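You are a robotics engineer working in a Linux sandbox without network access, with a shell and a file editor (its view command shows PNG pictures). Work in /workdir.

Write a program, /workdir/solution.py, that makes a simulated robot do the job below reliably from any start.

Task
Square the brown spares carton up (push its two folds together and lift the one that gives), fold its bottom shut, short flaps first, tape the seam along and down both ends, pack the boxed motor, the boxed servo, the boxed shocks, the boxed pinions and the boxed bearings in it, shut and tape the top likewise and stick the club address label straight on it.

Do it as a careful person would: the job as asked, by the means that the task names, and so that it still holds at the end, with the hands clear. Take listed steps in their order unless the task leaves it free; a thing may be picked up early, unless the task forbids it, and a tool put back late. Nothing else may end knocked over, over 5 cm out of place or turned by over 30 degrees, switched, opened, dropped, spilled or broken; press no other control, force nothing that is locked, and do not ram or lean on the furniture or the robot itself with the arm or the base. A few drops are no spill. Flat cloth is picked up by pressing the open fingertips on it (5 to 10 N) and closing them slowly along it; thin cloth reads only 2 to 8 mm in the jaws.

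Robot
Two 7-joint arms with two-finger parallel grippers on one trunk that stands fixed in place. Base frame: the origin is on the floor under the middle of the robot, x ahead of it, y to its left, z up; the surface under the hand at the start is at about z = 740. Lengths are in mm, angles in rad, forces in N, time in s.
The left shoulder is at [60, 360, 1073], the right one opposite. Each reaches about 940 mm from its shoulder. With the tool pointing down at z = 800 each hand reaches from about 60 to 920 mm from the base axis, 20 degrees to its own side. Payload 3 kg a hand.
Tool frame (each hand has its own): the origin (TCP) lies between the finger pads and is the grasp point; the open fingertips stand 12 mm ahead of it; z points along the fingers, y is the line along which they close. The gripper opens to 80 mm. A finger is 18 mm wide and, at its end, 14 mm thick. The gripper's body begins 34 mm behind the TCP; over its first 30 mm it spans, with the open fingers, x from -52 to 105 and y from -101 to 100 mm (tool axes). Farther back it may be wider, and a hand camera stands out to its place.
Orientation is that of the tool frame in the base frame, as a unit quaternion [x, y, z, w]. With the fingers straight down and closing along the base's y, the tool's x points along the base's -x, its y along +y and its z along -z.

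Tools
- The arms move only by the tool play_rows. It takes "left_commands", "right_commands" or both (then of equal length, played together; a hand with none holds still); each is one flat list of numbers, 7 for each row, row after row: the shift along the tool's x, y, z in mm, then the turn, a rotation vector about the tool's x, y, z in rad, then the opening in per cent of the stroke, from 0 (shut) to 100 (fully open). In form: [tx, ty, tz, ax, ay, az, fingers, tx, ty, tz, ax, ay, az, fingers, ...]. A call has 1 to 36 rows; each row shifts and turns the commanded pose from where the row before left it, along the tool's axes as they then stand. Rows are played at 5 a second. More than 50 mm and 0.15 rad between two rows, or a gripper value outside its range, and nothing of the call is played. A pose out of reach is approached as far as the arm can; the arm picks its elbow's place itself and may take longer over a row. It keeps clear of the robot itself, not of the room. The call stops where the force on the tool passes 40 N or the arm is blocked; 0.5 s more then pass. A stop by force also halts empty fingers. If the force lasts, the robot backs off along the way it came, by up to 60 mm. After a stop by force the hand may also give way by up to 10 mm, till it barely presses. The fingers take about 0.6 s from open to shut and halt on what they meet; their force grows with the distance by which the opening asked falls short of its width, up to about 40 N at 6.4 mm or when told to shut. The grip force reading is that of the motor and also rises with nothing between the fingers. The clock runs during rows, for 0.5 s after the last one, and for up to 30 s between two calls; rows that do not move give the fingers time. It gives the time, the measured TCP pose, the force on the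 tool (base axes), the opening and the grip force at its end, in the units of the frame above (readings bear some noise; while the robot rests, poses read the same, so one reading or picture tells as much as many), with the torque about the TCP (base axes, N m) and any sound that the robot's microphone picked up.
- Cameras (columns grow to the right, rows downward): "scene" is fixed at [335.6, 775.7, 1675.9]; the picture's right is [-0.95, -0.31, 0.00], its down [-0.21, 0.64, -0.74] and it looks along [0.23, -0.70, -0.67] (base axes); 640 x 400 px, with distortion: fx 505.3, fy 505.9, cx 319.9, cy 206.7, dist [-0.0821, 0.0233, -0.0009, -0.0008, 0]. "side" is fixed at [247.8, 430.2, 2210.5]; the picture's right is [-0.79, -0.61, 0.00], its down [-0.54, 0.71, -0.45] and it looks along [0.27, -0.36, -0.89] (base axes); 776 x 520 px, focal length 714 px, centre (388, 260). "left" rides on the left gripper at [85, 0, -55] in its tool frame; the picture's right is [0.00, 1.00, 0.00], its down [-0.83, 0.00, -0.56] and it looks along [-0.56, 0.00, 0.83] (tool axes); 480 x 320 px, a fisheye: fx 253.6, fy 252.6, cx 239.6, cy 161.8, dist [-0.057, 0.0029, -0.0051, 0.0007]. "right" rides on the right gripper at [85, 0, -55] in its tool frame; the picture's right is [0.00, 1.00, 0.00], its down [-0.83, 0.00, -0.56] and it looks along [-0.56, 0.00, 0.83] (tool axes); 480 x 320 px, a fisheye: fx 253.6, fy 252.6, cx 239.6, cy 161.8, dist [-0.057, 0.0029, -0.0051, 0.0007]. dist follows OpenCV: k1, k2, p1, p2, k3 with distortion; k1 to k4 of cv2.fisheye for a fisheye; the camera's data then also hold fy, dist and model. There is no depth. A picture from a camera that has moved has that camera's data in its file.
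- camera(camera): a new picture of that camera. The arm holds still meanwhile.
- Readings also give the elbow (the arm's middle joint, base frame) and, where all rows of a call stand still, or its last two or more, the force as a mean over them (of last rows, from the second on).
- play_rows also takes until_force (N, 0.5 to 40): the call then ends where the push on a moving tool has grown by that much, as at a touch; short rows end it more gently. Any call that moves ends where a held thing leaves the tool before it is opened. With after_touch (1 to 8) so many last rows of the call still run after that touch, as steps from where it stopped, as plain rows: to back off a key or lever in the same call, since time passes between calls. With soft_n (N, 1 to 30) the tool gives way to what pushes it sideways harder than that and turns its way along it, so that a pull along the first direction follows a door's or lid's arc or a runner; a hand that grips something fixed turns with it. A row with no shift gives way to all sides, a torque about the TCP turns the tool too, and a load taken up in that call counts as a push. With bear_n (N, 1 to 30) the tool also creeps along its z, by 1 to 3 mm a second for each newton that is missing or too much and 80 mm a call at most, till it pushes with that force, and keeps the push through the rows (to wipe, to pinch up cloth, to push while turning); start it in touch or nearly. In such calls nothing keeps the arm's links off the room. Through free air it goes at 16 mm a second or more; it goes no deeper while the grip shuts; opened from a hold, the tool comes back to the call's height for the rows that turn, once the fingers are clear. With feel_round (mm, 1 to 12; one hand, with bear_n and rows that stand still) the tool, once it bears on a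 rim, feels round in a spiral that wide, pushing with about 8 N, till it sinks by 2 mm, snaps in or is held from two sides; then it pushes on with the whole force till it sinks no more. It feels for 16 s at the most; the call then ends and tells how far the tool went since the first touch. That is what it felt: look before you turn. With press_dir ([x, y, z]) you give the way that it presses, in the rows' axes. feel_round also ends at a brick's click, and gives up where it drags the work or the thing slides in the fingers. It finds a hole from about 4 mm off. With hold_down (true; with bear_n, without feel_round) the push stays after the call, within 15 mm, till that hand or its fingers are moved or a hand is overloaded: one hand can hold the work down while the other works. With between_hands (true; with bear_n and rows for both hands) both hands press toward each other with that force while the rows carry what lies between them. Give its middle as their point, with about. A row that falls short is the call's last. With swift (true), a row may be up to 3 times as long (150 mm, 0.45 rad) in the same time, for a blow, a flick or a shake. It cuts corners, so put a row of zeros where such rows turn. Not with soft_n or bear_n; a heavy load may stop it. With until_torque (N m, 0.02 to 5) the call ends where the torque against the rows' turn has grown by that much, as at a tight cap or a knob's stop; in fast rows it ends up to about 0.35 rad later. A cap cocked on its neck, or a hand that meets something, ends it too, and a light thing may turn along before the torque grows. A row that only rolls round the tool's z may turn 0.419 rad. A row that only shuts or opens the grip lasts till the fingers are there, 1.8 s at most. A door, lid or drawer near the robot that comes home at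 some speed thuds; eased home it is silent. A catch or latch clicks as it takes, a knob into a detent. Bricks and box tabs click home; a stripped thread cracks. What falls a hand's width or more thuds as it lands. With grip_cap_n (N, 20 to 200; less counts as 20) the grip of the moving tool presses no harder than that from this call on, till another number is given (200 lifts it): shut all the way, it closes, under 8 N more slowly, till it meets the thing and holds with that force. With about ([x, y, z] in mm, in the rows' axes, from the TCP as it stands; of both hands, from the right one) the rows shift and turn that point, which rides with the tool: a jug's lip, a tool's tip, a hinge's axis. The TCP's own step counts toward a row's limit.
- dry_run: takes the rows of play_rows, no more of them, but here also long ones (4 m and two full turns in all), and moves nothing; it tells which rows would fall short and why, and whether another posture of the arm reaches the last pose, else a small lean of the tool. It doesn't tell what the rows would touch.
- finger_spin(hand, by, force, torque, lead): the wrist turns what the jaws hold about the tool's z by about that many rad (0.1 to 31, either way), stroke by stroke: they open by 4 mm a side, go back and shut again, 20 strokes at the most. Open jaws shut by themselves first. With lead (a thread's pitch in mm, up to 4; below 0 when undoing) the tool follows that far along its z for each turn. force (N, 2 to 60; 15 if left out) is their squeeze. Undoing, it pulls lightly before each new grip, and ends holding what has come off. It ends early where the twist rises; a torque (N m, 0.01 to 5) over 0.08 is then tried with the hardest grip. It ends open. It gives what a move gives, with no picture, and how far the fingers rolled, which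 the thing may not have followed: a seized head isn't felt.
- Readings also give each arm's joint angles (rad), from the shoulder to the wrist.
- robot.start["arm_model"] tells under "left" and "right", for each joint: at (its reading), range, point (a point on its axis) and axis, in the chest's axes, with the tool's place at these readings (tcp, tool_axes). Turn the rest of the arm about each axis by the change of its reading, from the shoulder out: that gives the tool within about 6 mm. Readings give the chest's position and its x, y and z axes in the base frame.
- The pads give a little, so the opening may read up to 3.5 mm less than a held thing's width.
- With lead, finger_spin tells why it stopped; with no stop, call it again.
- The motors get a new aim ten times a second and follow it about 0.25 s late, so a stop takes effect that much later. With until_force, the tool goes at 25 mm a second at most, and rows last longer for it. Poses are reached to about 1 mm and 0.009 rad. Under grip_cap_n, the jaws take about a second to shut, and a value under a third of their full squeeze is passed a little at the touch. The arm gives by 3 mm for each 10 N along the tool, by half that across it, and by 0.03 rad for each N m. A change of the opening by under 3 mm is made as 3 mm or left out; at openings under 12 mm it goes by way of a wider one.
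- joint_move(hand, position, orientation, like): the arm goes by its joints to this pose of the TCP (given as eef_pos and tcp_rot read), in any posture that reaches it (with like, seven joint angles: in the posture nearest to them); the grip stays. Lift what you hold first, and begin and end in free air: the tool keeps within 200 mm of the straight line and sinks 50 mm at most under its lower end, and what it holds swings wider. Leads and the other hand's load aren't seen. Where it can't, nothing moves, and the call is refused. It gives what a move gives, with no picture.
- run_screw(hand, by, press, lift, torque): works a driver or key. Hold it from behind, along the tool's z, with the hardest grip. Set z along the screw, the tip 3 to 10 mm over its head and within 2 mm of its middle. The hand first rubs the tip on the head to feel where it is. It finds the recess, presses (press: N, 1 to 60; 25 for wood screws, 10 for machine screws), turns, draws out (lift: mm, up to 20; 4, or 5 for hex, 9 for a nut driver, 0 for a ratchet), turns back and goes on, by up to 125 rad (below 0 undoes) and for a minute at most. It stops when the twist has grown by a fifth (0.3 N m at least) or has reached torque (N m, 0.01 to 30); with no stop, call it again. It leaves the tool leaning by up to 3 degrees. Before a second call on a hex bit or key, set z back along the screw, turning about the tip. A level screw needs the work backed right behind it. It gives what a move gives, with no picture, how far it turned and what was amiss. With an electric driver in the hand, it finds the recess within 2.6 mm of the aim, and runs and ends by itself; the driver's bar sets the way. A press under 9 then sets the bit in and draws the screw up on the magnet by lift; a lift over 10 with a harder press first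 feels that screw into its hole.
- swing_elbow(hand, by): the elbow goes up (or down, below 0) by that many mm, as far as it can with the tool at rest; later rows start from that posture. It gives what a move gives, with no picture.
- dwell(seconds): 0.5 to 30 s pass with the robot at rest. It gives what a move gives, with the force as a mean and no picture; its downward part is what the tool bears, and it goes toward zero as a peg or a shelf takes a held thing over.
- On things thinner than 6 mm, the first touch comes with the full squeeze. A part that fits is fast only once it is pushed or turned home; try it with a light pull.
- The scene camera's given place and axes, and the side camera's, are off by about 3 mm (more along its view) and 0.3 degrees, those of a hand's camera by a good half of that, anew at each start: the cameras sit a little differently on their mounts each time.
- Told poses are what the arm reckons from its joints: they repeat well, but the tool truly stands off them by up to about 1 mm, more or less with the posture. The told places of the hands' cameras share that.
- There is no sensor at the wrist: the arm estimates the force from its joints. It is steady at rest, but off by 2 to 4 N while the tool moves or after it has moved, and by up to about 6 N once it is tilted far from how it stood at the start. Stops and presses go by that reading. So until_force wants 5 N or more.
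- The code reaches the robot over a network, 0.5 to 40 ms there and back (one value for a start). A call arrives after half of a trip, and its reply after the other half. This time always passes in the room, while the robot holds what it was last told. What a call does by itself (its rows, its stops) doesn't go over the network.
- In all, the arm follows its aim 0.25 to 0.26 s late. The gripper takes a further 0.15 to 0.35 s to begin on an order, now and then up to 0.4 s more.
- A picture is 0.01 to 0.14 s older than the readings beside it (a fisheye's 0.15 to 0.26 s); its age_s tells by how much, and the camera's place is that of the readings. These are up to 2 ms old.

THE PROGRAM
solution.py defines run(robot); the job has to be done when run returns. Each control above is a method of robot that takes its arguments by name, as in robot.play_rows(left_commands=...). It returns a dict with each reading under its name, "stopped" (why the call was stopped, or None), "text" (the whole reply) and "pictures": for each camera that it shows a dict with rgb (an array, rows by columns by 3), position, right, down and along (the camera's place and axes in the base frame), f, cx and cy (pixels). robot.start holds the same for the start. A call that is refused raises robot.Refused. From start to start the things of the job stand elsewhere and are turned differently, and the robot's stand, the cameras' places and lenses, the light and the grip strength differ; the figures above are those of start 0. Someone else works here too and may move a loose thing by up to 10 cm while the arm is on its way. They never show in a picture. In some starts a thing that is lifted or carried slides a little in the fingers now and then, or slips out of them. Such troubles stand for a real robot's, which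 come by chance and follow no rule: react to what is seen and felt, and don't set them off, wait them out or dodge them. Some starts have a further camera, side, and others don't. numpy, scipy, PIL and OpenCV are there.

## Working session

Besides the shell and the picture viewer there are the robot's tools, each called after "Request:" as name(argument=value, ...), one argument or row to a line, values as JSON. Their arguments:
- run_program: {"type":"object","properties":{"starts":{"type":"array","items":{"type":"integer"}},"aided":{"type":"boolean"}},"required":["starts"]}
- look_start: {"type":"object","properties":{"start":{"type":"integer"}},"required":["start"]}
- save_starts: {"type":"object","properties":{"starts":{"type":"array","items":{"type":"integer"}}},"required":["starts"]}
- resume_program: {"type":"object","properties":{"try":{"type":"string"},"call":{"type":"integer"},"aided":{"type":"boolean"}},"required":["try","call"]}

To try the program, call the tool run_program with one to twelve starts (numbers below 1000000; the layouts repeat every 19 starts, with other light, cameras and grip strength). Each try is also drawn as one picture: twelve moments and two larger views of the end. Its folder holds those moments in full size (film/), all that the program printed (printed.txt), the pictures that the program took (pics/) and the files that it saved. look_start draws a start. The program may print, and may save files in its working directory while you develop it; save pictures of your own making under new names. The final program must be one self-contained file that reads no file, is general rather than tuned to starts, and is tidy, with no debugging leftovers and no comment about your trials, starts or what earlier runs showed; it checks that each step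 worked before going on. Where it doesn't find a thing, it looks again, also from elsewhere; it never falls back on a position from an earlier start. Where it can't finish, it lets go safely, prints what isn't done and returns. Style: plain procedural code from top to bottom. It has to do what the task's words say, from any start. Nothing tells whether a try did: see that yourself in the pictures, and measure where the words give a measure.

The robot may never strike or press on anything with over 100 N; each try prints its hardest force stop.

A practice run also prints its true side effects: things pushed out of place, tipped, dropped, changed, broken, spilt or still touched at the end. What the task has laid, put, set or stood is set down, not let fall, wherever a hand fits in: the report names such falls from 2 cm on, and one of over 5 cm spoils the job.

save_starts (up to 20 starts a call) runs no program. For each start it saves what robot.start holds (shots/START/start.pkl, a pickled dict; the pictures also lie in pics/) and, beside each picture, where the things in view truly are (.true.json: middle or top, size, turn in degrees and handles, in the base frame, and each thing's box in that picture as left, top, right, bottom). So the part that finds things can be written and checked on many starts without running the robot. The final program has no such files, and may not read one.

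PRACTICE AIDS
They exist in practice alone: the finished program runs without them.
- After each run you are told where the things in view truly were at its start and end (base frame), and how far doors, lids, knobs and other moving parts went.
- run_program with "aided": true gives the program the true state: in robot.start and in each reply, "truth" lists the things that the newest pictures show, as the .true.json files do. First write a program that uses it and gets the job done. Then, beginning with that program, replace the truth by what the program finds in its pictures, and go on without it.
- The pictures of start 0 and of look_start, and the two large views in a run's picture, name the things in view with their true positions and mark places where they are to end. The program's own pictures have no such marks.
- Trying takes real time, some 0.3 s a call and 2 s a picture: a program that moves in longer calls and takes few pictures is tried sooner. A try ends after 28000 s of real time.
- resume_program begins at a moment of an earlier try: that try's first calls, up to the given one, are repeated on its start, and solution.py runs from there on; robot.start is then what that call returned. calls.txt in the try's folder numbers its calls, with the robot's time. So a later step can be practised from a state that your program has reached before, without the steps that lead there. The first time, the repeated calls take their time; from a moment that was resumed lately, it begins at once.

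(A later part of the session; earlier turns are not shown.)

```bash
cd /workdir && cat steps.py
```

```text
# Working the carton

def pusher(hinge, out, lean, reach, up):
    """Fingertips `reach` outside a hinge and `up` above it, the hand leaning outward."""
    R = tool(-Z * cos(lean) - out * sin(lean), out)
    return at(hinge + reach * out + up * Z, R, [0, 0, 12])


def on_flap(hinge, out, lean, angle, radius, face=1):
    """Fingertips on a flap that is folded inward by `angle`; face 1 is its outside, -1 its inside."""
    if face > 0 and angle + lean < 0:
        # The flap leans out farther than the fingers do, so its edge rests against their sides.
        past = FLAP - radius
        return pusher(hinge, out, lean, -FLAP * sin(angle) - past * sin(lean) + 11 * cos(lean),
                      FLAP * cos(angle) - past * cos(lean) - 11 * sin(lean))
    off = face * (2 + 9 * abs(cos(angle + lean)))
    return pusher(hinge, out, lean, -radius * sin(angle) + off * cos(angle), radius * cos(angle) + off * sin(angle))


def both(make, outs, rows, **options):
    return move(*[[make(out, *row) for row in rows] for out in outs], **options)


def around(top, left, right):
    """Both hands high on their own sides of the carton, at these headings from it."""
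    travel(pusher(top, heading(left), 12, 230, 190), pusher(top, heading(right), 12, 230, 190))


def squeeze(left, right, across, speed):
    """Close both hands on the carton along a line, and make sure that they feel it between them."""
    before = (force('left') - force('right')) @ across
    move(left, right, speed=speed)
    if (force('left') - force('right')) @ across - before < 8:
        raise Missed('the carton is not between the hands')


def slide_flat(centre, turn, goal):
    """Press on the flat carton with both hands, slide it to the goal and turn it there."""
    poses = lambda shift, share, up: [pusher(centre + (goal - centre) * shift, heading(SIDE[hand] * 90 + turn * (share - 0.5)), 12, 75, up)
                                      for hand in HANDS]
    S['grip'].update(left=20, right=20)
    travel(*poses(0, 0, 200))
    move(*poses(0, 0, 20), speed=150)
    move(*poses(0, 0, -3), speed=30)
    move(*zip(*[poses(1, share, -3) for share in np.linspace(0, 1, 9)]), speed=70, spin=0.4)
    move(*poses(1, 1, 15), speed=40)


def square_up(centre, u):
    """Push the folds together and lift the one toward u, which gives; bend the tube past square, since it springs back."""
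    base = (centre - 70 * u) * [1, 1, 0] + TABLE * Z
    corner = [-9, 0, 12]

    def stay(t):
        lean = np.interp(t, [0, 35, 75], [10, 10, 24])
        inward = np.interp(t, [0, 15, 35, 70, 82, 90, 100], [6, 6, 1, -3, -3, -18, -45])
        return at(base + (inward - 100) * u + (0.5 + 18 * sin(lean)) * Z, tool(-Z * cos(lean) + u * sin(lean), -u), corner)

    def give(t, up=0):
        inward = np.interp(t, [0, 15, 35, 80], [6, 6, 2, 0])
        sink = np.interp(t, [0, 30, 70, 81, 98, 112, 130], [-0.5, 0, 3, 11, 11, 5, 3])
        fold = base + 100 * u + 4.5 * Z + (140 - sink) * (cos(t) * u + sin(t) * Z)
        return at(fold - inward * u + up * Z, tool(-Z * cos(10) - u * sin(10), u), corner)

    beside = lambda up: [(p + side * 13 * u + up * Z, R) for side, (p, R) in ((-1, stay(2)), (1, give(2)))]
    S['grip'].update(left=48, right=48)
    around(base + 100 * Z, 90, -90)
    move(*beside(90))
    move(*beside(0), speed=100)
    squeeze(stay(2), give(2), -u, 15)
    for angles, speed in ((range(2, 21, 2), 20), (range(20, 101, 2), 45)):
        move([stay(t) for t in angles], [give(t) for t in angles], speed=speed)
    move(left=[shifted('left', 60 * Z - 20 * u), shifted('left', 120 * Z - 120 * u)], speed=120)
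    move(right=[give(t) for t in range(100, 133, 2)], speed=60)
    wait(20)
    move(right=[give(t) for t in range(132, 119, -2)], speed=60)
    move(right=[give(t, 0.3 * (120 - t)) for t in range(120, 89, -2)], speed=40)
    move(right=shifted('right', 40 * Z), speed=60)


def roll_over(middle, across, half, end, rolls, tilts, lifts):
    """Squeeze the carton between both hands, `across` leading to the left one, lift it and roll it about that line."""
    def poses(share, inward, up):
        x = rot(across, np.interp(share, [0, 1], rolls)) @ Z
        tilt = np.interp(share, np.linspace(0, 1, len(tilts)), tilts)
        centre = middle + (end - middle) * share + up * Z + 12 * sin(tilt) * x
        reach = half - inward + 12 * cos(tilt) + 9 * abs(sin(tilt))
        return [(centre + SIDE[hand] * reach * across, tool(-SIDE[hand] * across * cos(tilt) - x * sin(tilt), x)) for hand in HANDS]

    S['grip'].update(left=50, right=50)
    travel(*poses(0, -55, 190))
    move(*poses(0, -31, 0), speed=130)
    squeeze(*poses(0, 5, 0), across, 30)
    move(*poses(0, 5, lifts[0]), speed=50)
    move(*zip(*[poses(share, 5, np.interp(share, [0, 0.3, 0.6, 1], lifts)) for share in np.linspace(0, 1, 19)]), speed=80, spin=0.5)
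    move(*poses(1, 5, 0), speed=25)
    move(*poses(1, -20, 0), speed=50)
    move(*poses(1, -65, 90))


def turn_carton(top, a, end):
    """Pinch the far long flap and draw the standing carton round till its seam points ahead."""
    by = np.degrees(np.arctan2(a[1], -a[0]))

    def grip(share, up):
        along = rot(Z, by * share) @ a
        return top + (end - top) * share + 72 * np.cross(along, Z) + (54 + up) * Z, tool(-Z, along)

    S['grip'].update(left=40)
    travel(left=grip(0, 60))
    move(left=grip(0, 0), speed=100)
    jaws(left=0)
    if width('left') < 1:
        raise Missed('no flap is in the fingers')
    move(left=[grip(share, 1) for share in np.linspace(0, 1, 13)], speed=80, spin=0.5)
    jaws(left=40)
    move(left=grip(1, 60))


def spread(rim, out, half, opening, most, seconds):
    """Bend two opposite flaps outward, the left hand's one toward `out`."""
    outs, inner = (out, -out), 28 if half < 80 else 16
    free = lambda o, reach, up: pusher(rim + half * o, o, inner if reach < 0 else 15, reach, up)
    flap = lambda o, angle: on_flap(rim + half * o, o, np.interp(angle, [-70, -15], [10, inner]), angle, 55, -1)
    S['grip'].update(left=opening, right=opening)
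    travel(*[free(o, -25, 100) for o in outs])
    both(free, outs, [(-25, 50)], speed=80)
    both(flap, outs, [(t,) for t in range(-15, -most - 1, -10)], speed=60)
    wait(seconds)
    both(flap, outs, [(t,) for t in range(10 - most, -24, 10)], speed=80)
    both(free, outs, [(5, 110)], speed=120)


def fold_short(top, a):
    """Fold both short flaps well past level, since they spring back."""
    outs = (-a, a)
    free = lambda o, reach, up: pusher(top + 102 * o - 4 * Z, o, 3 if reach else 18, reach, up)
    flap = lambda o, angle: on_flap(top + 102 * o - 4 * Z, o, np.interp(angle, [-70, 0, 70, 100, 150], [3, 8, 22, 22, 17]), angle,
                                    np.interp(angle, [0, 70, 130], [52, 42, 36]))
    S['grip'].update(left=60, right=60)
    around(top, 135, -45)
    travel(*[free(o, 86, 95) for o in outs])
    both(free, outs, [(86, 6)], speed=100)
    both(flap, outs, [(t,) for t in range(-70, 91, 10)], speed=60)
    both(flap, outs, [(t,) for t in range(90, 151, 10)], speed=40)
    wait(12)
    both(flap, outs, [(t,) for t in range(150, 49, -10)], speed=50)
    both(free, outs, [(0, 110)], speed=120)
    around(top, 135, -45)


def fold_long(top, b, loaded):
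    """Flaps that are spread wide are scooped up from below; that would lift the empty carton, whose flaps get a level push."""
    outs, lean = (b, -b), 30 if loaded else 12
    free = lambda o, reach, up: pusher(top + 72 * o, o, lean, reach, up)
    flap = lambda o, angle: on_flap(top + 72 * o, o, np.interp(angle, [0, 60], [lean, 35]), angle, 43)
    S['grip'].update(left=80, right=80)
    travel(*[free(o, 100 if loaded else 78, 110) for o in outs])
    if loaded:
        both(free, outs, [(95, -25)], speed=100)
        both(flap, outs, [(t,) for t in range(-88, 0, 8)], speed=60)
    else:
        both(free, outs, [(78, 32)], speed=100)
        both(free, outs, [(30, 38)], speed=60)
    both(flap, outs, [(t,) for t in range(0, 93, 4)], speed=50)
    wait(10)
    both(flap, outs, [(t,) for t in range(90, 19, -10)], speed=60)
    both(free, outs, [(20, 110)], speed=120)


# Taping. The gun's x runs from its handle to its nose, and its z is up as it lies on the table.

GUN_GRIP = np.array([-35.0, -18.0, 2.0]), tool([-sin(15), 0, -cos(15)], -X)
ROLLER = np.array([141.5, -51.0, 0.0])


def gun_pose(point, a, lean):
    """The hand's pose that has the roller's middle at a point and the handle leaning back against a."""
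    gx, gy = a * sin(lean) - Z * cos(lean), a * cos(lean) + Z * sin(lean)
    G = np.column_stack([gx, gy, np.cross(gx, gy)])
    return point + G @ (GUN_GRIP[0] - ROLLER), G @ GUN_GRIP[1]


def gun_raised(centre, yaw, share):
    """The hand's pose with the gun turned that share of the way to upright, its nose drawn back along the table."""
    nose, flat = np.array([141.5, -51.0, -27.0]), rot(Z, yaw)
    upright = gun_pose(Z, X, 0)[1] @ GUN_GRIP[1].T
    G = between((Z, flat), (Z, upright), share)[1]
    spot = np.array([*centre[:2], 767.0]) + flat @ (nose + 3 * X) + [-330 * share, 80 * share, 12 * np.hypot(*G[2, :2]) + min(30 * share, 1.5)]
    return spot + G @ (GUN_GRIP[0] - nose), G @ GUN_GRIP[1]


def gun_carried(centre):
    return gun_pose(np.array([centre[0] - 90, centre[1] + 70, 900]), X, 0)


def has_gun():
    return S['grip']['right'] == 0 and 17 < width('right') < 30


def take_gun(centre, yaw):
    """Grip the handle hard against the roll, and stand the gun on its nose so that its weight cannot twist it in the jaws."""
    p, R = gun_raised(centre, yaw, 0)
    behind = p - 13 * heading(yaw)
    S['grip'].update(right=44)
    travel(right=(behind + 200 * Z, R))
    move(right=(behind + 45 * Z, R), speed=150)
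    if move(right=(behind, R), speed=25, until_force=12):
        raise Missed('something is under the fingers')
    move(right=(p, R), speed=40)
    jaws(right=0)
    if not has_gun():
        raise Missed('the tape gun is not in the fingers')
    move(right=[gun_raised(centre, yaw, share) for share in np.linspace(0, 0.6, 13)], speed=100, spin=0.4)
    move(right=gun_carried(centre), speed=150)


def put_gun(centre, yaw):
    travel(right=gun_carried(centre))
    move(right=gun_raised(centre, yaw, 0.6), speed=120)
    move(right=[gun_raised(centre, yaw, share) for share in np.linspace(0.6, 0, 13)], speed=100, spin=0.4)
    jaws(right=44)
    move(right=shifted('right', -8 * heading(yaw)), speed=60)
    move(right=shifted('right', 200 * Z))


def tape_wall(edge, out, a, lean, first, last, press):
    """Press the roller on an end wall until the tape is heard to come off the roll, and roll on along the wall."""
    roller = lambda depth, press: gun_pose(edge - depth * Z + (12 - press) * out, a, lean)
    S['heard'] = []
    for press in press + 1.5 * np.arange(10):
        move(right=roller(first, press), speed=40)
        if 'rip' in S['heard']:
            return move(right=[roller(first, press + 1), roller(last, press + 2.5)], speed=12)
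    raise Missed('the tape does not take on an end wall')


def tape(top, a):
    """Roll the tape up the far wall, along the seam and down the near wall, while the left hand holds the flaps down."""
    b, face = np.cross(Z, a), top + 2 * Z
    roller = lambda along, up, lean: gun_pose(face + along * a + up * Z, a, lean)
    across = lambda up: pusher(top - 78 * a, -a, 20, 0, up)
    beside = lambda reach, up: pusher(top + 58 * b, b, 40, reach, up)
    S['grip'].update(left=60)
    travel(left=across(90))
    free = force('left')[2]
    move(left=[across(50), across(-3)], speed=50)
    if force('left')[2] - free < 7:
        raise Missed('the flaps are not under the hand')
    travel(right=roller(130, 70, -15))
    move(right=[roller(128, 0, -35), roller(125, -46, -42)], speed=80)
    tape_wall(face + 104 * a, a, a, -42, 44, 6, 0)
    move(right=[roller(104 + 14 * cos(t), 14 * sin(t), t * 0.52 - 42) for t in range(0, 91, 15)] + [roller(92, 16, 5)], speed=60)
    free, up = force('right')[2], 14.0
    for _ in range(8):
        move(right=roller(90, up, 5), speed=20)
        push = force('right')[2] - free
        up -= np.clip((9 - push) / 2.4, -3, 2.5)
        if push > 5:
            break
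    move(right=roller(25, up, 5), speed=40)
    move(left=shifted('left', 25 * Z), speed=60)
    move(left=shifted('left', 50 * Z + 120 * b - 20 * a))
    travel(left=beside(30, 60))
    move(left=[beside(0, 25), beside(0, -1)], speed=40)
    move(right=roller(-98, up, 5), speed=40)
    radius = up + 3.5
    move(right=[roller(-104 - radius * sin(t), radius * cos(t), 5 + t * 0.77) for t in range(0, 91, 15)], speed=80)
    tape_wall(face - 104 * a, -a, a, 75, 7, 44, 18 - radius)
    move(right=roller(-102 - radius, -60, 45), speed=60)
    move(right=[roller(-102 - radius, -60, 35), roller(-102 - radius, -44, 38)], speed=25)
    move(right=[roller(-145, -40, 38), roller(-145, 70, 20)], speed=120)
    move(left=shifted('left', 25 * Z), speed=60)
    move(left=shifted('left', 60 * Z + 100 * b))


# Labelling

def peel_label(middle, along):
    """Pinch the end of the label that stands out over its feeder and peel it off."""
    R = tool(along * cos(45) - Z * sin(45), np.cross(Z, along))
    tips = lambda depth, up: at(middle + (depth - 57) * along + up * Z, R, [0, 0, 12])
    S['grip'].update(left=40)
    travel(left=tips(-40, 150))
    move(left=[tips(-25, 0), tips(19, 0)], speed=80)
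    move(left=tips(19, 5), speed=30)
    jaws(left=0)
    move(left=[tips(19, 15), tips(15, 40), tips(10, 80)], speed=30)
    move(left=tips(-20, 180), speed=80)


def stick_label(top, yaw):
    """Set the label's far edge down, lower it flat, hold it with the other hand while letting go, and dab it down."""
    a, b = heading(yaw), heading(yaw + 90)
    spot = top + 28 * b + 2.5 * Z
    R = tool(a * cos(45) - Z * sin(45), b)
    held = lambda angle, up: at(spot + 57 * a + 94 * (Z * sin(angle) - a * cos(angle)) + up * Z, R, [0, 0, 12])
    press = lambda along, up: pusher(spot + along * a, a, 28, 0, up + 4)
    S['grip'].update(right=40)
    travel(left=held(56, 60), speed=120)
    move(left=[held(angle, 0) for angle in np.linspace(56, 9, 13)], speed=30)
    travel(right=pusher(spot + 120 * a - 120 * b, heading(yaw - 45), 15, 0, 120))
    travel(right=press(44, 40))
    move(right=press(44, -3), speed=30)
    S['grip'].update(left=14)
    move(left=shifted('left', 5 * Z + 4 * a), speed=10)
    jaws(left=14)
    move(left=shifted('left', 5 * Z - 40 * a), speed=20)
    move(left=shifted('left', 60 * Z - 80 * a), speed=80)
    for along in (22, 0, -22, -44):
        move(right=[shifted('right', 12 * Z), press(along, 9)], speed=80)
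        move(right=press(along, -4), speed=30)
    move(right=press(-44, 60), speed=60)
```

```bash
cd /workdir && cat plan.py
```

```text
# Looking round, and recovering

def photos(*hands):
    wait(0.5)
    return [develop(S['robot'].camera(camera=hand)['pictures'][hand]) for hand in hands]


def lift_hands(height=1010):
    if min(aim(hand)[0][2] for hand in HANDS) < height:
        move(*[shifted(hand, max(0, height - aim(hand)[0][2]) * Z) for hand in HANDS])


def rest():
    """Both hands up, open and back on their own sides, with the elbows in an easy posture."""
    lift_hands()
    S['grip'].update(left=80, right=80)
    travel(*[(np.array([480, S['work'][1] + SIDE[hand] * 290, 1080]), tool(-Z, heading(SIDE[hand] * 135))) for hand in HANDS])
    for hand in HANDS:
        angles, (p, R) = S['read'][hand + '_joint angles'], aim(hand)
        if max(abs(angles[0]), abs(angles[2])) > 1.3:
            try:
                S['read'] = S['robot'].joint_move(hand=hand, position=p.tolist(), orientation=Rot.from_matrix(R).as_quat().tolist(),
                                                  like=[0, -0.2, 0, 2.3, 0, 0.9, -0.8])
                S['aim'][hand] = pose(hand)
            except S['robot'].Refused:
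                continue


def draw_back():
    """Get the hands clear after a miss, and set down what they still hold."""
    gun, box = has_gun(), S['held'] if S['held'] and holds(*S['held'][:2]) else None
    shut = [hand for hand in HANDS if S['grip'][hand] == 0]
    if shut and not gun and not box:
        jaws(**{hand: 50 for hand in shut})
    move(*[shifted(hand, 10 * Z - 20 * aim(hand)[1][:, 2]) for hand in HANDS], speed=60)
    lift_hands()
    if gun:
        move(left=shifted('left', 150 * Y))
        put_gun(*S['gun'])
    if box:
        put(box[0], *box[2])
    S['held'] = None
    rest()


def attempt(act, *arguments):
    """Tell whether something went through without a miss."""
    try:
        act(*arguments)
        return True
    except Missed:
        draw_back()
        return False


def survey(shift=0):
    """Four pictures that cover the table."""
    lift_hands(1080)
    S['grip'].update(left=80, right=80)
    S['views'] = []
    for shots in ((((600, 230, 1280), (600, 80, TABLE), Y), ((600, -380, 1280), (600, -230, TABLE), -Y)),
                  (((480, 330, 1280), (540, 330, TABLE), -X), ((640, -170, 1230), (640, -70, TABLE), -Y))):
        travel(*[camera_pose(np.add(eye, shift * (X + 0.6 * Z)), target, top) for eye, target, top in shots])
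        S['views'] += photos(*HANDS)
    return S['views']


def find_on_table(name, find, least, *arguments):
    """Find a thing in the pictures of the table, taking new ones from elsewhere where it does not show well."""
    for shift in (-70, -140, None):
        centre, yaw, score = find(S['views'], *arguments)
        if score > least:
            return centre, yaw
        if shift:
            survey(shift)
    raise Failed('the %s is not to be seen' % name)


def find_flat(views):
    fits = [fit_carton([view], states(FLAT), (600, -150), 250, np.arange(-180, 180, 4.0)) for view in views[1::2]]
    return max(fits, key=lambda fit: fit[2])[:3]


def find_carton(candidates, near=None, yaw=None):
    """Look at the carton with both hands' cameras, and keep its pose and which of these states it is in."""
    near, yaw = S['carton'] if near is None else (near, yaw)
    lift_hands()
    S['grip'].update(left=80, right=80)
    for higher, turn in ((0, 12), (50, 45), (-30, 90), (20, 90)):
        eye = np.array([min(near[0], 600), np.clip(near[1], -170, -40), max(1130, near[2] + 330) + higher])
        travel(*[camera_pose(eye + SIDE[hand] * 215 * Y, near - SIDE[hand] * 80 * Y, SIDE[hand] * Y) for hand in HANDS])
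        S['close'] = photos(*HANDS)
        top, turned, score, state = fit_carton(S['close'], candidates, near, 110, yaw + np.arange(-turn, turn + 1, 3.0))
        if score > 0.15:
            sure = np.linalg.norm((top - near)[:2]) < 45 and abs(turned - yaw) < turn
            near, yaw = top, turned
            if sure:
                S['carton'], S['state'] = (top, turned), state
                rest()
                return top, turned
    raise Failed('the carton does not look as it should')


# Carrying the boxes

def inside(points, centre, yaw, half):
    """Which points lie over a turned rectangle."""
    return (abs(((points - centre) @ rot(Z, yaw))[..., :2]) < half).all(-1)


def clashes(p, R, opening, name):
    """How many points of the hand would be in something: a thing of the job, or where no picture shows bare table behind."""
    fingers = block((-12, 12), [s * (opening / 2 + d) for s in (-1, 1) for d in (4, 17)], (13, -10))
    points = p + np.vstack([fingers, block((-27, 27), np.linspace(-106, 106, 11), (-30, -70)), block((68, 109), (-19, 19), (-42,))]) @ R.T
    solids = S['solids'] + [(top, yaw, np.array(BOXES[other][1:3]) / 2 + 2) for other, (top, yaw) in S['boxes'].items() if other != name]
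    known = sum((inside(points, top, yaw, half) & (points[:, 2] < top[2])).sum() for top, yaw, half in solids)
    return 3 * known + (np.max([sample(view, 'wood', points[None])[0] for view in S['views']], axis=0) < 0.5).sum()


def reaches(hand, p, R):
    wrist = (p - 200 * R[:, 2] - [60, SIDE[hand] * 360, 0])[:2]
    camera = np.degrees(np.arctan2(R[1, 0], R[0, 0]) - np.arctan2(wrist[1], wrist[0]))
    return 350 < np.linalg.norm(wrist) < 775 and abs(wrap(camera + SIDE[hand] * 45)) > 35


def grips(name, top, yaw, hands, turns):
    """Ways to take a box by its top edge, the freest first: cost, hand, pose and opening."""
    found = []
    for hand in hands:
        for turn in turns:
            opening = min(80, BOXES[name][1 if turn % 180 else 2] + 18)
            for tilt in (0, 14, -14, 28):
                p, R = top + 3 * Z, tool(-Z * cos(tilt) + heading(yaw + turn) * sin(tilt), heading(yaw + turn))
                if reaches(hand, p, R):
                    far = np.hypot(p[0] - 60, p[1] - SIDE[hand] * 360) / 2000
                    found.append((clashes(p, R, opening, name) + abs(tilt) / 20 + far, hand, (p, R), opening))
    return sorted(found, key=lambda grip: grip[0])


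def holds(hand, name):
    return S['grip'][hand] == 0 and BOXES[name][1] - 6 < width(hand) < BOXES[name][2] + 6


def pick(name, hands, turns):
    """Find a box from close by and lift it. Returns the hand, and the hand's axes in those of the box."""
    top, yaw = S['boxes'][name]
    ways = grips(name, top, yaw, hands, turns) or grips(name, top, yaw, HANDS, turns)
    if not ways:
        raise Failed('the boxed %s is out of reach' % name)
    _, hand, (p, R), opening = ways[0]
    S['grip'][hand] = 80
    travel(**{hand: (p - 235 * R[:, 2], R)})
    go(hand, (p - 165 * R[:, 2], R))
    seen, turned, score = find_box(photos(hand), name, top, 110)
    if score < 0.6:
        rest()
        survey()
        seen, turned = find_on_table('boxed ' + name, find_box, 0.5, name)
    S['boxes'][name] = seen, turned
    if score < 0.6 or np.linalg.norm(seen - top) > 15 or abs(wrap(turned - yaw, 90)) > 15:
        raise Missed('the box has moved')
    if abs(wrap(turned - yaw, 180)) > 45 and BOXES[name][2] - BOXES[name][1] > 5:
        raise Missed('the box lies the other way round')
    turned = yaw + wrap(turned - yaw, 90)
    p, R = seen + 3 * Z, rot(Z, turned - yaw) @ R
    S['grip'][hand] = opening
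    go(hand, (p - 40 * R[:, 2], R), speed=150)
    if go(hand, (p, R), speed=25, until_force=12):
        raise Missed('something is under the fingers')
    jaws(**{hand: 0})
    S['held'] = hand, name, (p, R)
    if not holds(hand, name):
        raise Missed('the box is not in the fingers')
    go(hand, shifted(hand, 20 * Z), speed=50)
    go(hand, (np.array([*p[:2], 985]), R), speed=150)
    return hand, rot(Z, -turned) @ R


def put(hand, p, R):
    """Lower the held box to this pose and let go."""
    travel(**{hand: (np.array([*p[:2], 985]), R)}, speed=170)
    go(hand, (p + 25 * Z, R), speed=120)
    if not holds(*S['held'][:2]):
        raise Missed('the box has slipped out')
    go(hand, (p, R), speed=25, until_force=8)
    S['held'] = None
    jaws(**{hand: min(80, max(20, width(hand)) + 9)})
    go(hand, (np.array([*p[:2], 985]), R), speed=150)


def in_the_way(points, margin):
    return np.any([inside(points, centre, yaw, np.add(half, margin)) for centre, yaw, half in S['zones']], axis=0)


def open_carton(centre, yaw):
    """The room that the carton takes with its flaps spread."""
    return [(centre * [1, 1, 0] + z * Z, yaw, half) for z, half in ((900, (165, 80)), (875, (110, 148)))]


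def parking(name, hand, held):
    """The nearest bare spot out of the way where the box can be set down and later taken up again, and its yaw there."""
    top = S['boxes'][name][0]
    grid = plane(np.array([550, S['work'][1] + 100, TABLE]), 550, 10.0)
    bare = np.max([sample(view, 'wood', grid) for view in S['views']], axis=0) > 0.5
    for other, (centre, yaw) in S['boxes'].items():
        spot = inside(grid, centre, yaw, np.array(BOXES[other][1:3]) / 2 + 8)
        bare = bare | spot if other == name else bare & ~spot
    room = 10 * cv2.distanceTransform(np.uint8(bare), cv2.DIST_L2, 5)
    spots = grid[(room > 48) & ~in_the_way(grid, 45) & (SIDE[hand] * (grid[..., 1] - S['work'][1]) > -100)] * [1, 1, 0] + top * Z
    ways = []
    for spot in spots[np.argsort(np.linalg.norm(spots - top, axis=1))][::3]:
        for yaw in range(0, 360, 45):
            R = rot(Z, yaw) @ held
            later = grips(name, spot, yaw, [hand], (0, 180)) if reaches(hand, spot, R) else []
            if later:
                ways.append((clashes(spot + 3 * Z, R, 80, name) + later[0][0], spot, yaw))
        ways.sort(key=lambda way: way[0])
        if ways and ways[0][0] < 0.65:
            break
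    if not ways:
        raise Failed('there is no room to set the boxed %s aside' % name)
    return ways[0][1:]


def park(name):
    S['solids'] = S['fixtures']
    hand, held = pick(name, ['left'], range(0, 360, 90))
    S['solids'] = S['fixtures'] + open_carton(S['work'], 0)
    spot, yaw = parking(name, hand, held)
    put(hand, spot + 3 * Z, rot(Z, yaw) @ held)
    S['boxes'][name] = spot, yaw
    S['parked'].append(name)
    if hand == 'right':
        rest()


def pack_box(name, across, level):
    top, yaw = S['carton']
    S['solids'] = S['fixtures'] + open_carton(top, yaw)
    hand, held = pick(name, HANDS, (0, 180))
    R = tool(-Z, heading(yaw + SIDE[hand] * 90)) @ tool(-Z, held[:, 0]).T @ held
    p = top + across * heading(yaw + 90)
    p[2] = max(809 + 22 * R[2, 0], level + BOXES[name][3] + 5)
    put(hand, p, R)


# The steps of the job

def lay_out():
    """Find everything, and choose the work place: to the left of the tape gun and in good reach of both hands."""
    survey()
    S['boxes'] = {name: find_on_table('boxed ' + name, find_box, 0.5, name) for name in BOXES}
    S['gun'] = gun, turn = find_on_table('tape gun', find_gun, 0.5)
    S['label'] = label, along = find_on_table('label', find_label, 0.5)
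    S['carton'] = centre, yaw = find_on_table('carton', find_flat, 0.1)
    S['goal'] = goal = np.array([540, gun[1] + 255, FLAT])
    S['work'] = work = np.array([558, np.clip(goal[1] + 70, -170, -70), 0])
    S['fixtures'] = [(label + 26 * heading(along) + 4 * Z, along, (64, 63)), (label + 4 * Z, along, (61, 42)), (gun + 26 * Z, turn, (158, 68))]
    S['zones'] = [(centre + (goal - centre) * share, yaw, (172, 123)) for share in np.linspace(0, 1, 6)]
    S['zones'] += [(goal, yaw + wrap(-90 - yaw) * share, (172, 123)) for share in np.linspace(0, 1, 10)]
    S['zones'] += [(goal + 70 * Y, 0, (115, 240)), (goal + 70 * Y, 0, (30, 290)), (work, 0, (110, 230)), (gun - 40 * X, turn, (160, 60))]
    rest()


def make_room():
    """Set aside the boxes that lie where the carton or the hands will be, or that could not be taken from beside the open carton."""
    for _ in range(20):
        S['solids'] = S['fixtures'] + open_carton(S['work'], 0)
        later = {name: grips(name, *place, HANDS, (0, 180)) for name, place in S['boxes'].items()}
        names = [name for name, (top, _) in S['boxes'].items()
                 if in_the_way(top, 36) or (name not in S['parked'] and not (later[name] and later[name][0][0] < 0.65))]
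        if not names:
            return
        S['solids'] = S['fixtures']
        ways = {name: grips(name, *S['boxes'][name], ['left'], range(0, 360, 90)) for name in names}
        attempt(park, min(names, key=lambda name: ways[name][0][0] if ways[name] else 2))
    raise Failed('the boxes could not be cleared from the work place')


def lay_across():
    """Slide the flat carton until its folds lie to the left and to the right of the work place."""
    goal = S['goal']
    for _ in range(7):
        centre, yaw = find_carton(states(FLAT))
        turn = np.clip(wrap(-90 - yaw), -60, 60)
        if abs(turn) < 4 and np.linalg.norm(goal - centre) < 12:
            return
        if attempt(slide_flat, centre, turn, goal):
            S['carton'] = goal, yaw + turn
    raise Failed('the flat carton does not slide into place')


def square():
    for _ in range(3):
        lay_across()
        centre, yaw = S['carton']
        if attempt(square_up, centre, heading(yaw)):
            S['carton'] = centre - 70 * heading(yaw) + (TUBE - FLAT) * Z, yaw
        find_carton(states(FLAT) + states(TUBE))
        if S['state'][0] == TUBE:
            return
    raise Failed('the carton does not stay square')


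def stand_up():
    """Stand the tube on its top flaps, with the seam pointing ahead."""
    work = S['work']
    for _ in range(7):
        top, yaw = S['carton']
        if S['state'][0] == TUBE:
            if attempt(roll_over, top - 74 * Z, -heading(yaw), 104, work + 861.5 * Z, (-30, 60), (25, 0), (30, 60, 50, 15)):
                S['carton'] = work + ON_FLAPS * Z, yaw
        elif abs(yaw) < 6 and np.linalg.norm((top - work)[:2]) < 35:
            return
        elif attempt(turn_carton, top, -heading(yaw), work + ON_FLAPS * Z):
            S['carton'] = work + ON_FLAPS * Z, 0
        find_carton(states(TUBE) + states(ON_FLAPS, shears=(-8, -4, 0, 4, 8)))
    raise Failed('the carton does not stand bottom up')


def open_wide():
    """Bend the flaps out of the hands' way: the long ones, and for packing the short ones too."""
    for _ in range(6):
        (top, yaw), (rim, long, short, shear) = S['carton'], S['state']
        if long > (-60 if rim == UPRIGHT else -25):
            attempt(spread, top, heading(yaw + 90), 72, 80, *((125, 8) if rim == UPRIGHT else (95, 0.5)))
        elif rim == UPRIGHT and short > -30:
            around(top, 135, -45)
            attempt(spread, top - 4 * Z, -heading(yaw), 102, 60, 85, 8)
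            lift_hands()
            around(top, 135, -45)
        else:
            return
        find_carton(states(rim, (-74, -46, 0), (-49, -22, 0)) if rim == UPRIGHT else states(rim, (-46, -32, 0), (0,), (-8, -4, 0, 4, 8)))
    raise Failed('the flaps do not stay open')


def fold():
    """Fold the short flaps, and once they stay down, the long ones."""
    for _ in range(6):
        (top, yaw), (rim, long, short, shear) = S['carton'], S['state']
        if long > 20:
            return
        if short < 76:
            attempt(fold_short, top, heading(yaw))
            find_carton(states(rim, (-74, -46, -32), (88, 76, 64, 48, 0, -49)))
        else:
            attempt(fold_long, top, heading(yaw + 90), rim == UPRIGHT)
            find_carton(states(rim, (-74, -46, -20, 0, *range(24, 65, 4)), (88,)))
    raise Failed('the flaps do not stay folded')


def use_gun():
    centre, turn = S['gun']
    for offset in ([-40, -18, 230], [-90, 40, 300]):
        travel(right=(centre + offset, DOWN))
        seen, turned, score = find_gun(photos('right'), centre, 130)
        if score > 0.5:
            break
    else:
        raise Failed('the tape gun is not to be seen')
    take_gun(seen, turned)
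    S['gun'] = seen, turned
    photos('right')
    tape(S['carton'][0], heading(S['carton'][1]))
    put_gun(*S['gun'])


def seal():
    for _ in range(4):
        whole = attempt(use_gun)
        find_carton(states(S['state'][0], (90, *range(24, 65, 4)), (88,)))
        if whole and S['state'][1] == 90:
            return
    raise Failed('the tape does not hold')


def turn_over():
    work = S['work']
    for _ in range(3):
        top, yaw = S['carton']
        if attempt(roll_over, top - 67 * Z, heading(yaw + 90), 74, work + 809.5 * Z, (-180, 0), (-18, 0, 25), (35, 85, 85, 25)):
            S['carton'] = work + UPRIGHT * Z, yaw
        find_carton(states(ON_FLAPS, (90,)) + states(UPRIGHT))
        if S['state'][0] == UPRIGHT:
            return
    raise Failed('the carton does not stand top up')


def pack():
    """Two piles in the middle of the carton, clear of where the short flaps swing in."""
    for name, across, level in (('motor', -38, 744), ('servo', 16, 744), ('shocks', 16, 770), ('pinions', -38, 786), ('bearings', 16, 794)):
        for _ in range(8):
            done = attempt(pack_box, name, across, level)
            find_carton(states(UPRIGHT, (-74, -60), (-49, -35)))
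            if done:
                del S['boxes'][name]
                break
        else:
            raise Failed('the boxed %s is not packed' % name)


def label():
    middle, yaw = S['label']
    travel(left=camera_pose(middle + [-130, 0, 200], middle + 26 * X, -X))
    middle, yaw, score = find_label(photos('left'), middle, 100)
    peel_label(middle, heading(yaw))
    photos('left')
    stick_label(*S['carton'])
    find_carton(states(UPRIGHT, (90,)))


STEPS = [('find the things', lay_out), ('make room', make_room), ('square the carton up', square), ('stand it bottom up', stand_up),
         ('open the bottom flaps', open_wide), ('fold the bottom', fold), ('tape the bottom', seal), ('turn the carton over', turn_over),
         ('open the top flaps', open_wide), ('pack the boxes', pack), ('fold the top', fold), ('tape the top', seal), ('stick the label on', label)]


def run(robot):
    begin(robot)
    S.update(work=np.array([558, -100, 0]), held=None, parked=[])
    for k, (_, step) in enumerate(STEPS):
        try:
            step()
        except (Failed, Missed, robot.Refused) as trouble:
            print('Stopped: %s. Not done: %s.' % (trouble, ', '.join(name for name, _ in STEPS[k:])))
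            for _ in range(3):
                try:
                    return draw_back()
                except (Missed, robot.Refused):
                    continue
            return
```

```bash
cd /workdir && cat dev.py mk.sh x.sh tv.py pv.py; ls runs | tail -12
```

```text
import pickle, sys, os, json, time
RESUME = None
OVERRIDE = True
STOP = 99
def log(*a):
    with open('log.txt', 'a') as f: f.write(' '.join(str(x) for x in a) + '\n')
T = {}
def brief(r):
    out = []
    for t in r.get('truth', []):
        T[t['name']] = t; n = t['name']
        if n.startswith('brown spares carton'):
            n = n[20:]
            if 'now' in t: out.append(''.join(w[0] for w in n.replace('back', 'K').split()) + '=%d' % round(t['now']))
            elif not n: out.append('C%s y%d t%d' % ([int(x) for x in t['centre']], t['yaw'], t['tilt']))
    return ' '.join(o for o in sorted(out) if not o.endswith('f=0') and not o.startswith(('Kw', 'lw'))).replace(', ', ',')
class Counting:
    def __init__(s, robot): s.r, s.n, s.start, s.Refused = robot, 0, robot.start, robot.Refused; brief(robot.start)
    def __getattr__(s, k):
        def f(**a):
            s.n += 1; r = getattr(s.r, k)(**a); b = brief(r)
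            fr = sys._getframe(1)
            while fr.f_code.co_name in ('play', 'move', 'go', 'travel', 'both', 'jaws', 'wait', '<listcomp>', 'photos'): fr = fr.f_back
            if k == 'camera':
                pickle.dump(({a: b for a, b in r['pictures'][a['camera']].items()}, dict(T)), open('pic%04d_%s.pkl' % (s.n, a['camera']), 'wb'))
            else:
                odd = [l[:130] for l in r['text'].split('\n') if l and not l.startswith(('clock', 'left_', 'right_', 'chest', 'left joints', 'right joints', 'stops so far'))]
                if k == 'dwell': odd = [l for l in odd if l.startswith('heard')]
                I = lambda v: ','.join('%d' % round(x) for x in v)
                log(' %d %s:%d L%s w%.1f R%s w%.1f %s %s' % (s.n, fr.f_code.co_name, fr.f_lineno - fr.f_code.co_firstlineno, I(r['left_wrist_force']), r['left_gripper_width'],
                    I(r['right_wrist_force']), r['right_gripper_width'], b, ('!! ' if any(not l.startswith('heard') for l in odd) else '') + '|'.join(odd)))
            return r
        return f
def true_carton():
    c = T.get('brown spares carton')
    if not c: return None
    p, yaw = np.array(c['centre'], float), c['yaw']
    w = T.get('brown spares carton right wall', {}).get('now', 90)
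    if p[2] < 760: return p * [1, 1, 0] + 70 * cos(w) * heading(yaw) + (FLAT if w < 30 else TUBE) * Z, yaw
    return p * [1, 1, 0] + 72 * (1 if cos(yaw) + 0.5 * -sin(yaw) > 0 else -1) * heading(yaw + 90) + 70 * cos(w) * heading(yaw) + (ON_FLAPS if p[2] > 830 else UPRIGHT) * Z, yaw
_fit_carton, _find_box, _find_gun, _find_label, _attempt = fit_carton, find_box, find_gun, find_label, attempt
def fit_carton(views, candidates, near, span, yaws):
    t0 = time.time(); top, yaw, score, state = _fit_carton(views, candidates, near, span, yaws); t = true_carton()
    pickle.dump((candidates, near, span, yaws, t), open('fit%04d.pkl' % S['robot'].n, 'wb'))
    log('* carton', np.round(top), round(yaw, 1), round(score, 2), state, 'err', t and (np.round(top - t[0]), round(wrap(yaw - t[1], 180), 1)), '%.1fs' % (time.time() - t0))
    if OVERRIDE and t and span < 200 and (np.linalg.norm(top - t[0]) > 12 or score <= 0.15 or abs(wrap(yaw - t[1], 180)) > 4):
        side = 'bottom' if t[0][2] == ON_FLAPS else 'top'
        now = lambda *ws: np.mean([T.get('brown spares carton %s %s flap' % (w, side), {'now': 0})['now'] for w in ws])
        state = min(candidates, key=lambda c: abs(c[0] - t[0][2]) * 9 + abs(c[1] - now('front', 'back')) + abs(c[2] - now('left', 'right')))
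        log('* OVERRIDE', state)
        return t[0], np.mean(yaws) + wrap(t[1] - np.mean(yaws), 180), 0.5, state
    return top, yaw, score, state
def logged(f, name):
    def g(views, *a):
        r = f(views, *a); n = name or 'boxed ' + a[0]; t = T.get(n)
        log('*', n, None if r[0] is None else np.round(r[0][:2]), round(r[1]), round(r[2], 2), 'err', t and r[0] is not None and (np.round(r[0] - t['centre'])[:2], round(wrap(r[1] - t['yaw'], 90))))
        return r
    return g
find_box, find_gun, find_label = logged(_find_box, None), logged(_find_gun, 'red tape gun'), logged(_find_label, 'club address label')
def attempt(act, *arguments):
    def f(*a):
        try: act(*a)
        except Missed as e: log('* MISSED', act.__name__, str(e)[:100]); raise
    return _attempt(f, *arguments)
def staged(k, name, step):
    def f():
        if RESUME and k < RESUME[1] or k >= STOP: return
        if RESUME and k == RESUME[1]:
            D = pickle.load(open('/workdir/runs/%s/state%d.pkl' % RESUME, 'rb')); S['robot'].n = D.pop('n')
            for key in ('views', 'close'):
                if key in D: D[key] = [develop(v) for v in D[key]]
            T.update(D.pop('T')); S.update(D)
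        D = {a: b for a, b in S.items() if a not in ('robot', 'read')}; D['n'] = S['robot'].n; D['T'] = T
        for key in ('views', 'close'):
            if key in D: D[key] = [{a: b for a, b in v.items() if a == 'rgb' or np.ndim(b) < 2} for v in D[key]]
        pickle.dump(D, open('state%d.pkl' % k, 'wb')); log('== %d %s call %d  %s' % (k, name, S['robot'].n, time.strftime('%H:%M:%S')))
        try: step()
        except Exception as e: log('* FAILED', repr(e)[:150]); raise
    return f
STEPS = [(name, staged(k, name, step)) for k, (name, step) in enumerate(STEPS)]
_run = run
def run(robot): _run(Counting(robot))
#!/bin/bash
# ./mk.sh [run_folder stage] ; env EXTRA = python line appended
cd /workdir; cat base.py see.py steps.py plan.py dev.py > solution.py
if [ -n "$1" ]; then echo "RESUME = ('$1', $2)" >> solution.py; grep "^== $2 " runs/$1/log.txt; fi
echo "$EXTRA" >> solution.py
python3 -m py_compile solution.py
#!/bin/bash
# ./x.sh exp.py : library + experiment (defines exp())
cd /workdir; cat base.py see.py steps.py plan.py dev.py $1 > solution.py
cat >> solution.py <<'F'

def run(robot):
    begin(Counting(robot, 0))
    try: exp()
    except Failed as e: print('Not done:', e)
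F
python3 -m py_compile solution.py
import glob,time,json
from vis import load,save,ortho
from things import things
exec(open('base.py').read()); exec(open('see.py').read()); exec(open('steps.py').read()); exec(open('plan.py').read())
def views(n): return [develop(load(x)) for x in sorted(glob.glob(f'runs/062_start{n}/pics/*.png')) if '000_' not in x]
CT={1:(635,-105,-107),5:(615.5,-86,-156),9:(613,-239,-145),18:(616,-66,-163),15:(501,-38,163)}
def carton(n):
    d=things(n%19); t=CT.get(n%19) or (*d['brown spares carton']['centre'][:2],d['brown spares carton']['yaw'])
    return np.array([*t[:2],750])+70*heading(t[2]),t[2]
N=[19,20,22,23,24,28,30,32,34,37]
import pickle,glob,sys,numpy as np
from PIL import Image
# pv.py run n1 n2 ... : montage of pictures by call number
run=sys.argv[1]; f=[glob.glob('runs/%s/pic%04d_*.pkl'%(run,int(n)))[0] if ':' not in n else glob.glob('runs/%s/pic%04d_*.pkl'%(n.split(':')[0],int(n.split(':')[1])))[0] for n in sys.argv[2:]]
cols=min(3,len(f)) if len(f)!=4 else 2
W=Image.new('RGB',(480*cols,320*((len(f)+cols-1)//cols)))
for i,x in enumerate(f): W.paste(Image.fromarray(pickle.load(open(x,'rb'))[0]['rgb']),(480*(i%cols),320*(i//cols)))
W.save('v/a.png')
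062_start28
062_start30
062_start32
062_start34
062_start37
063_start8
064_start8
065_start8
066_start8
067_start8
068_start24
068_start8
```

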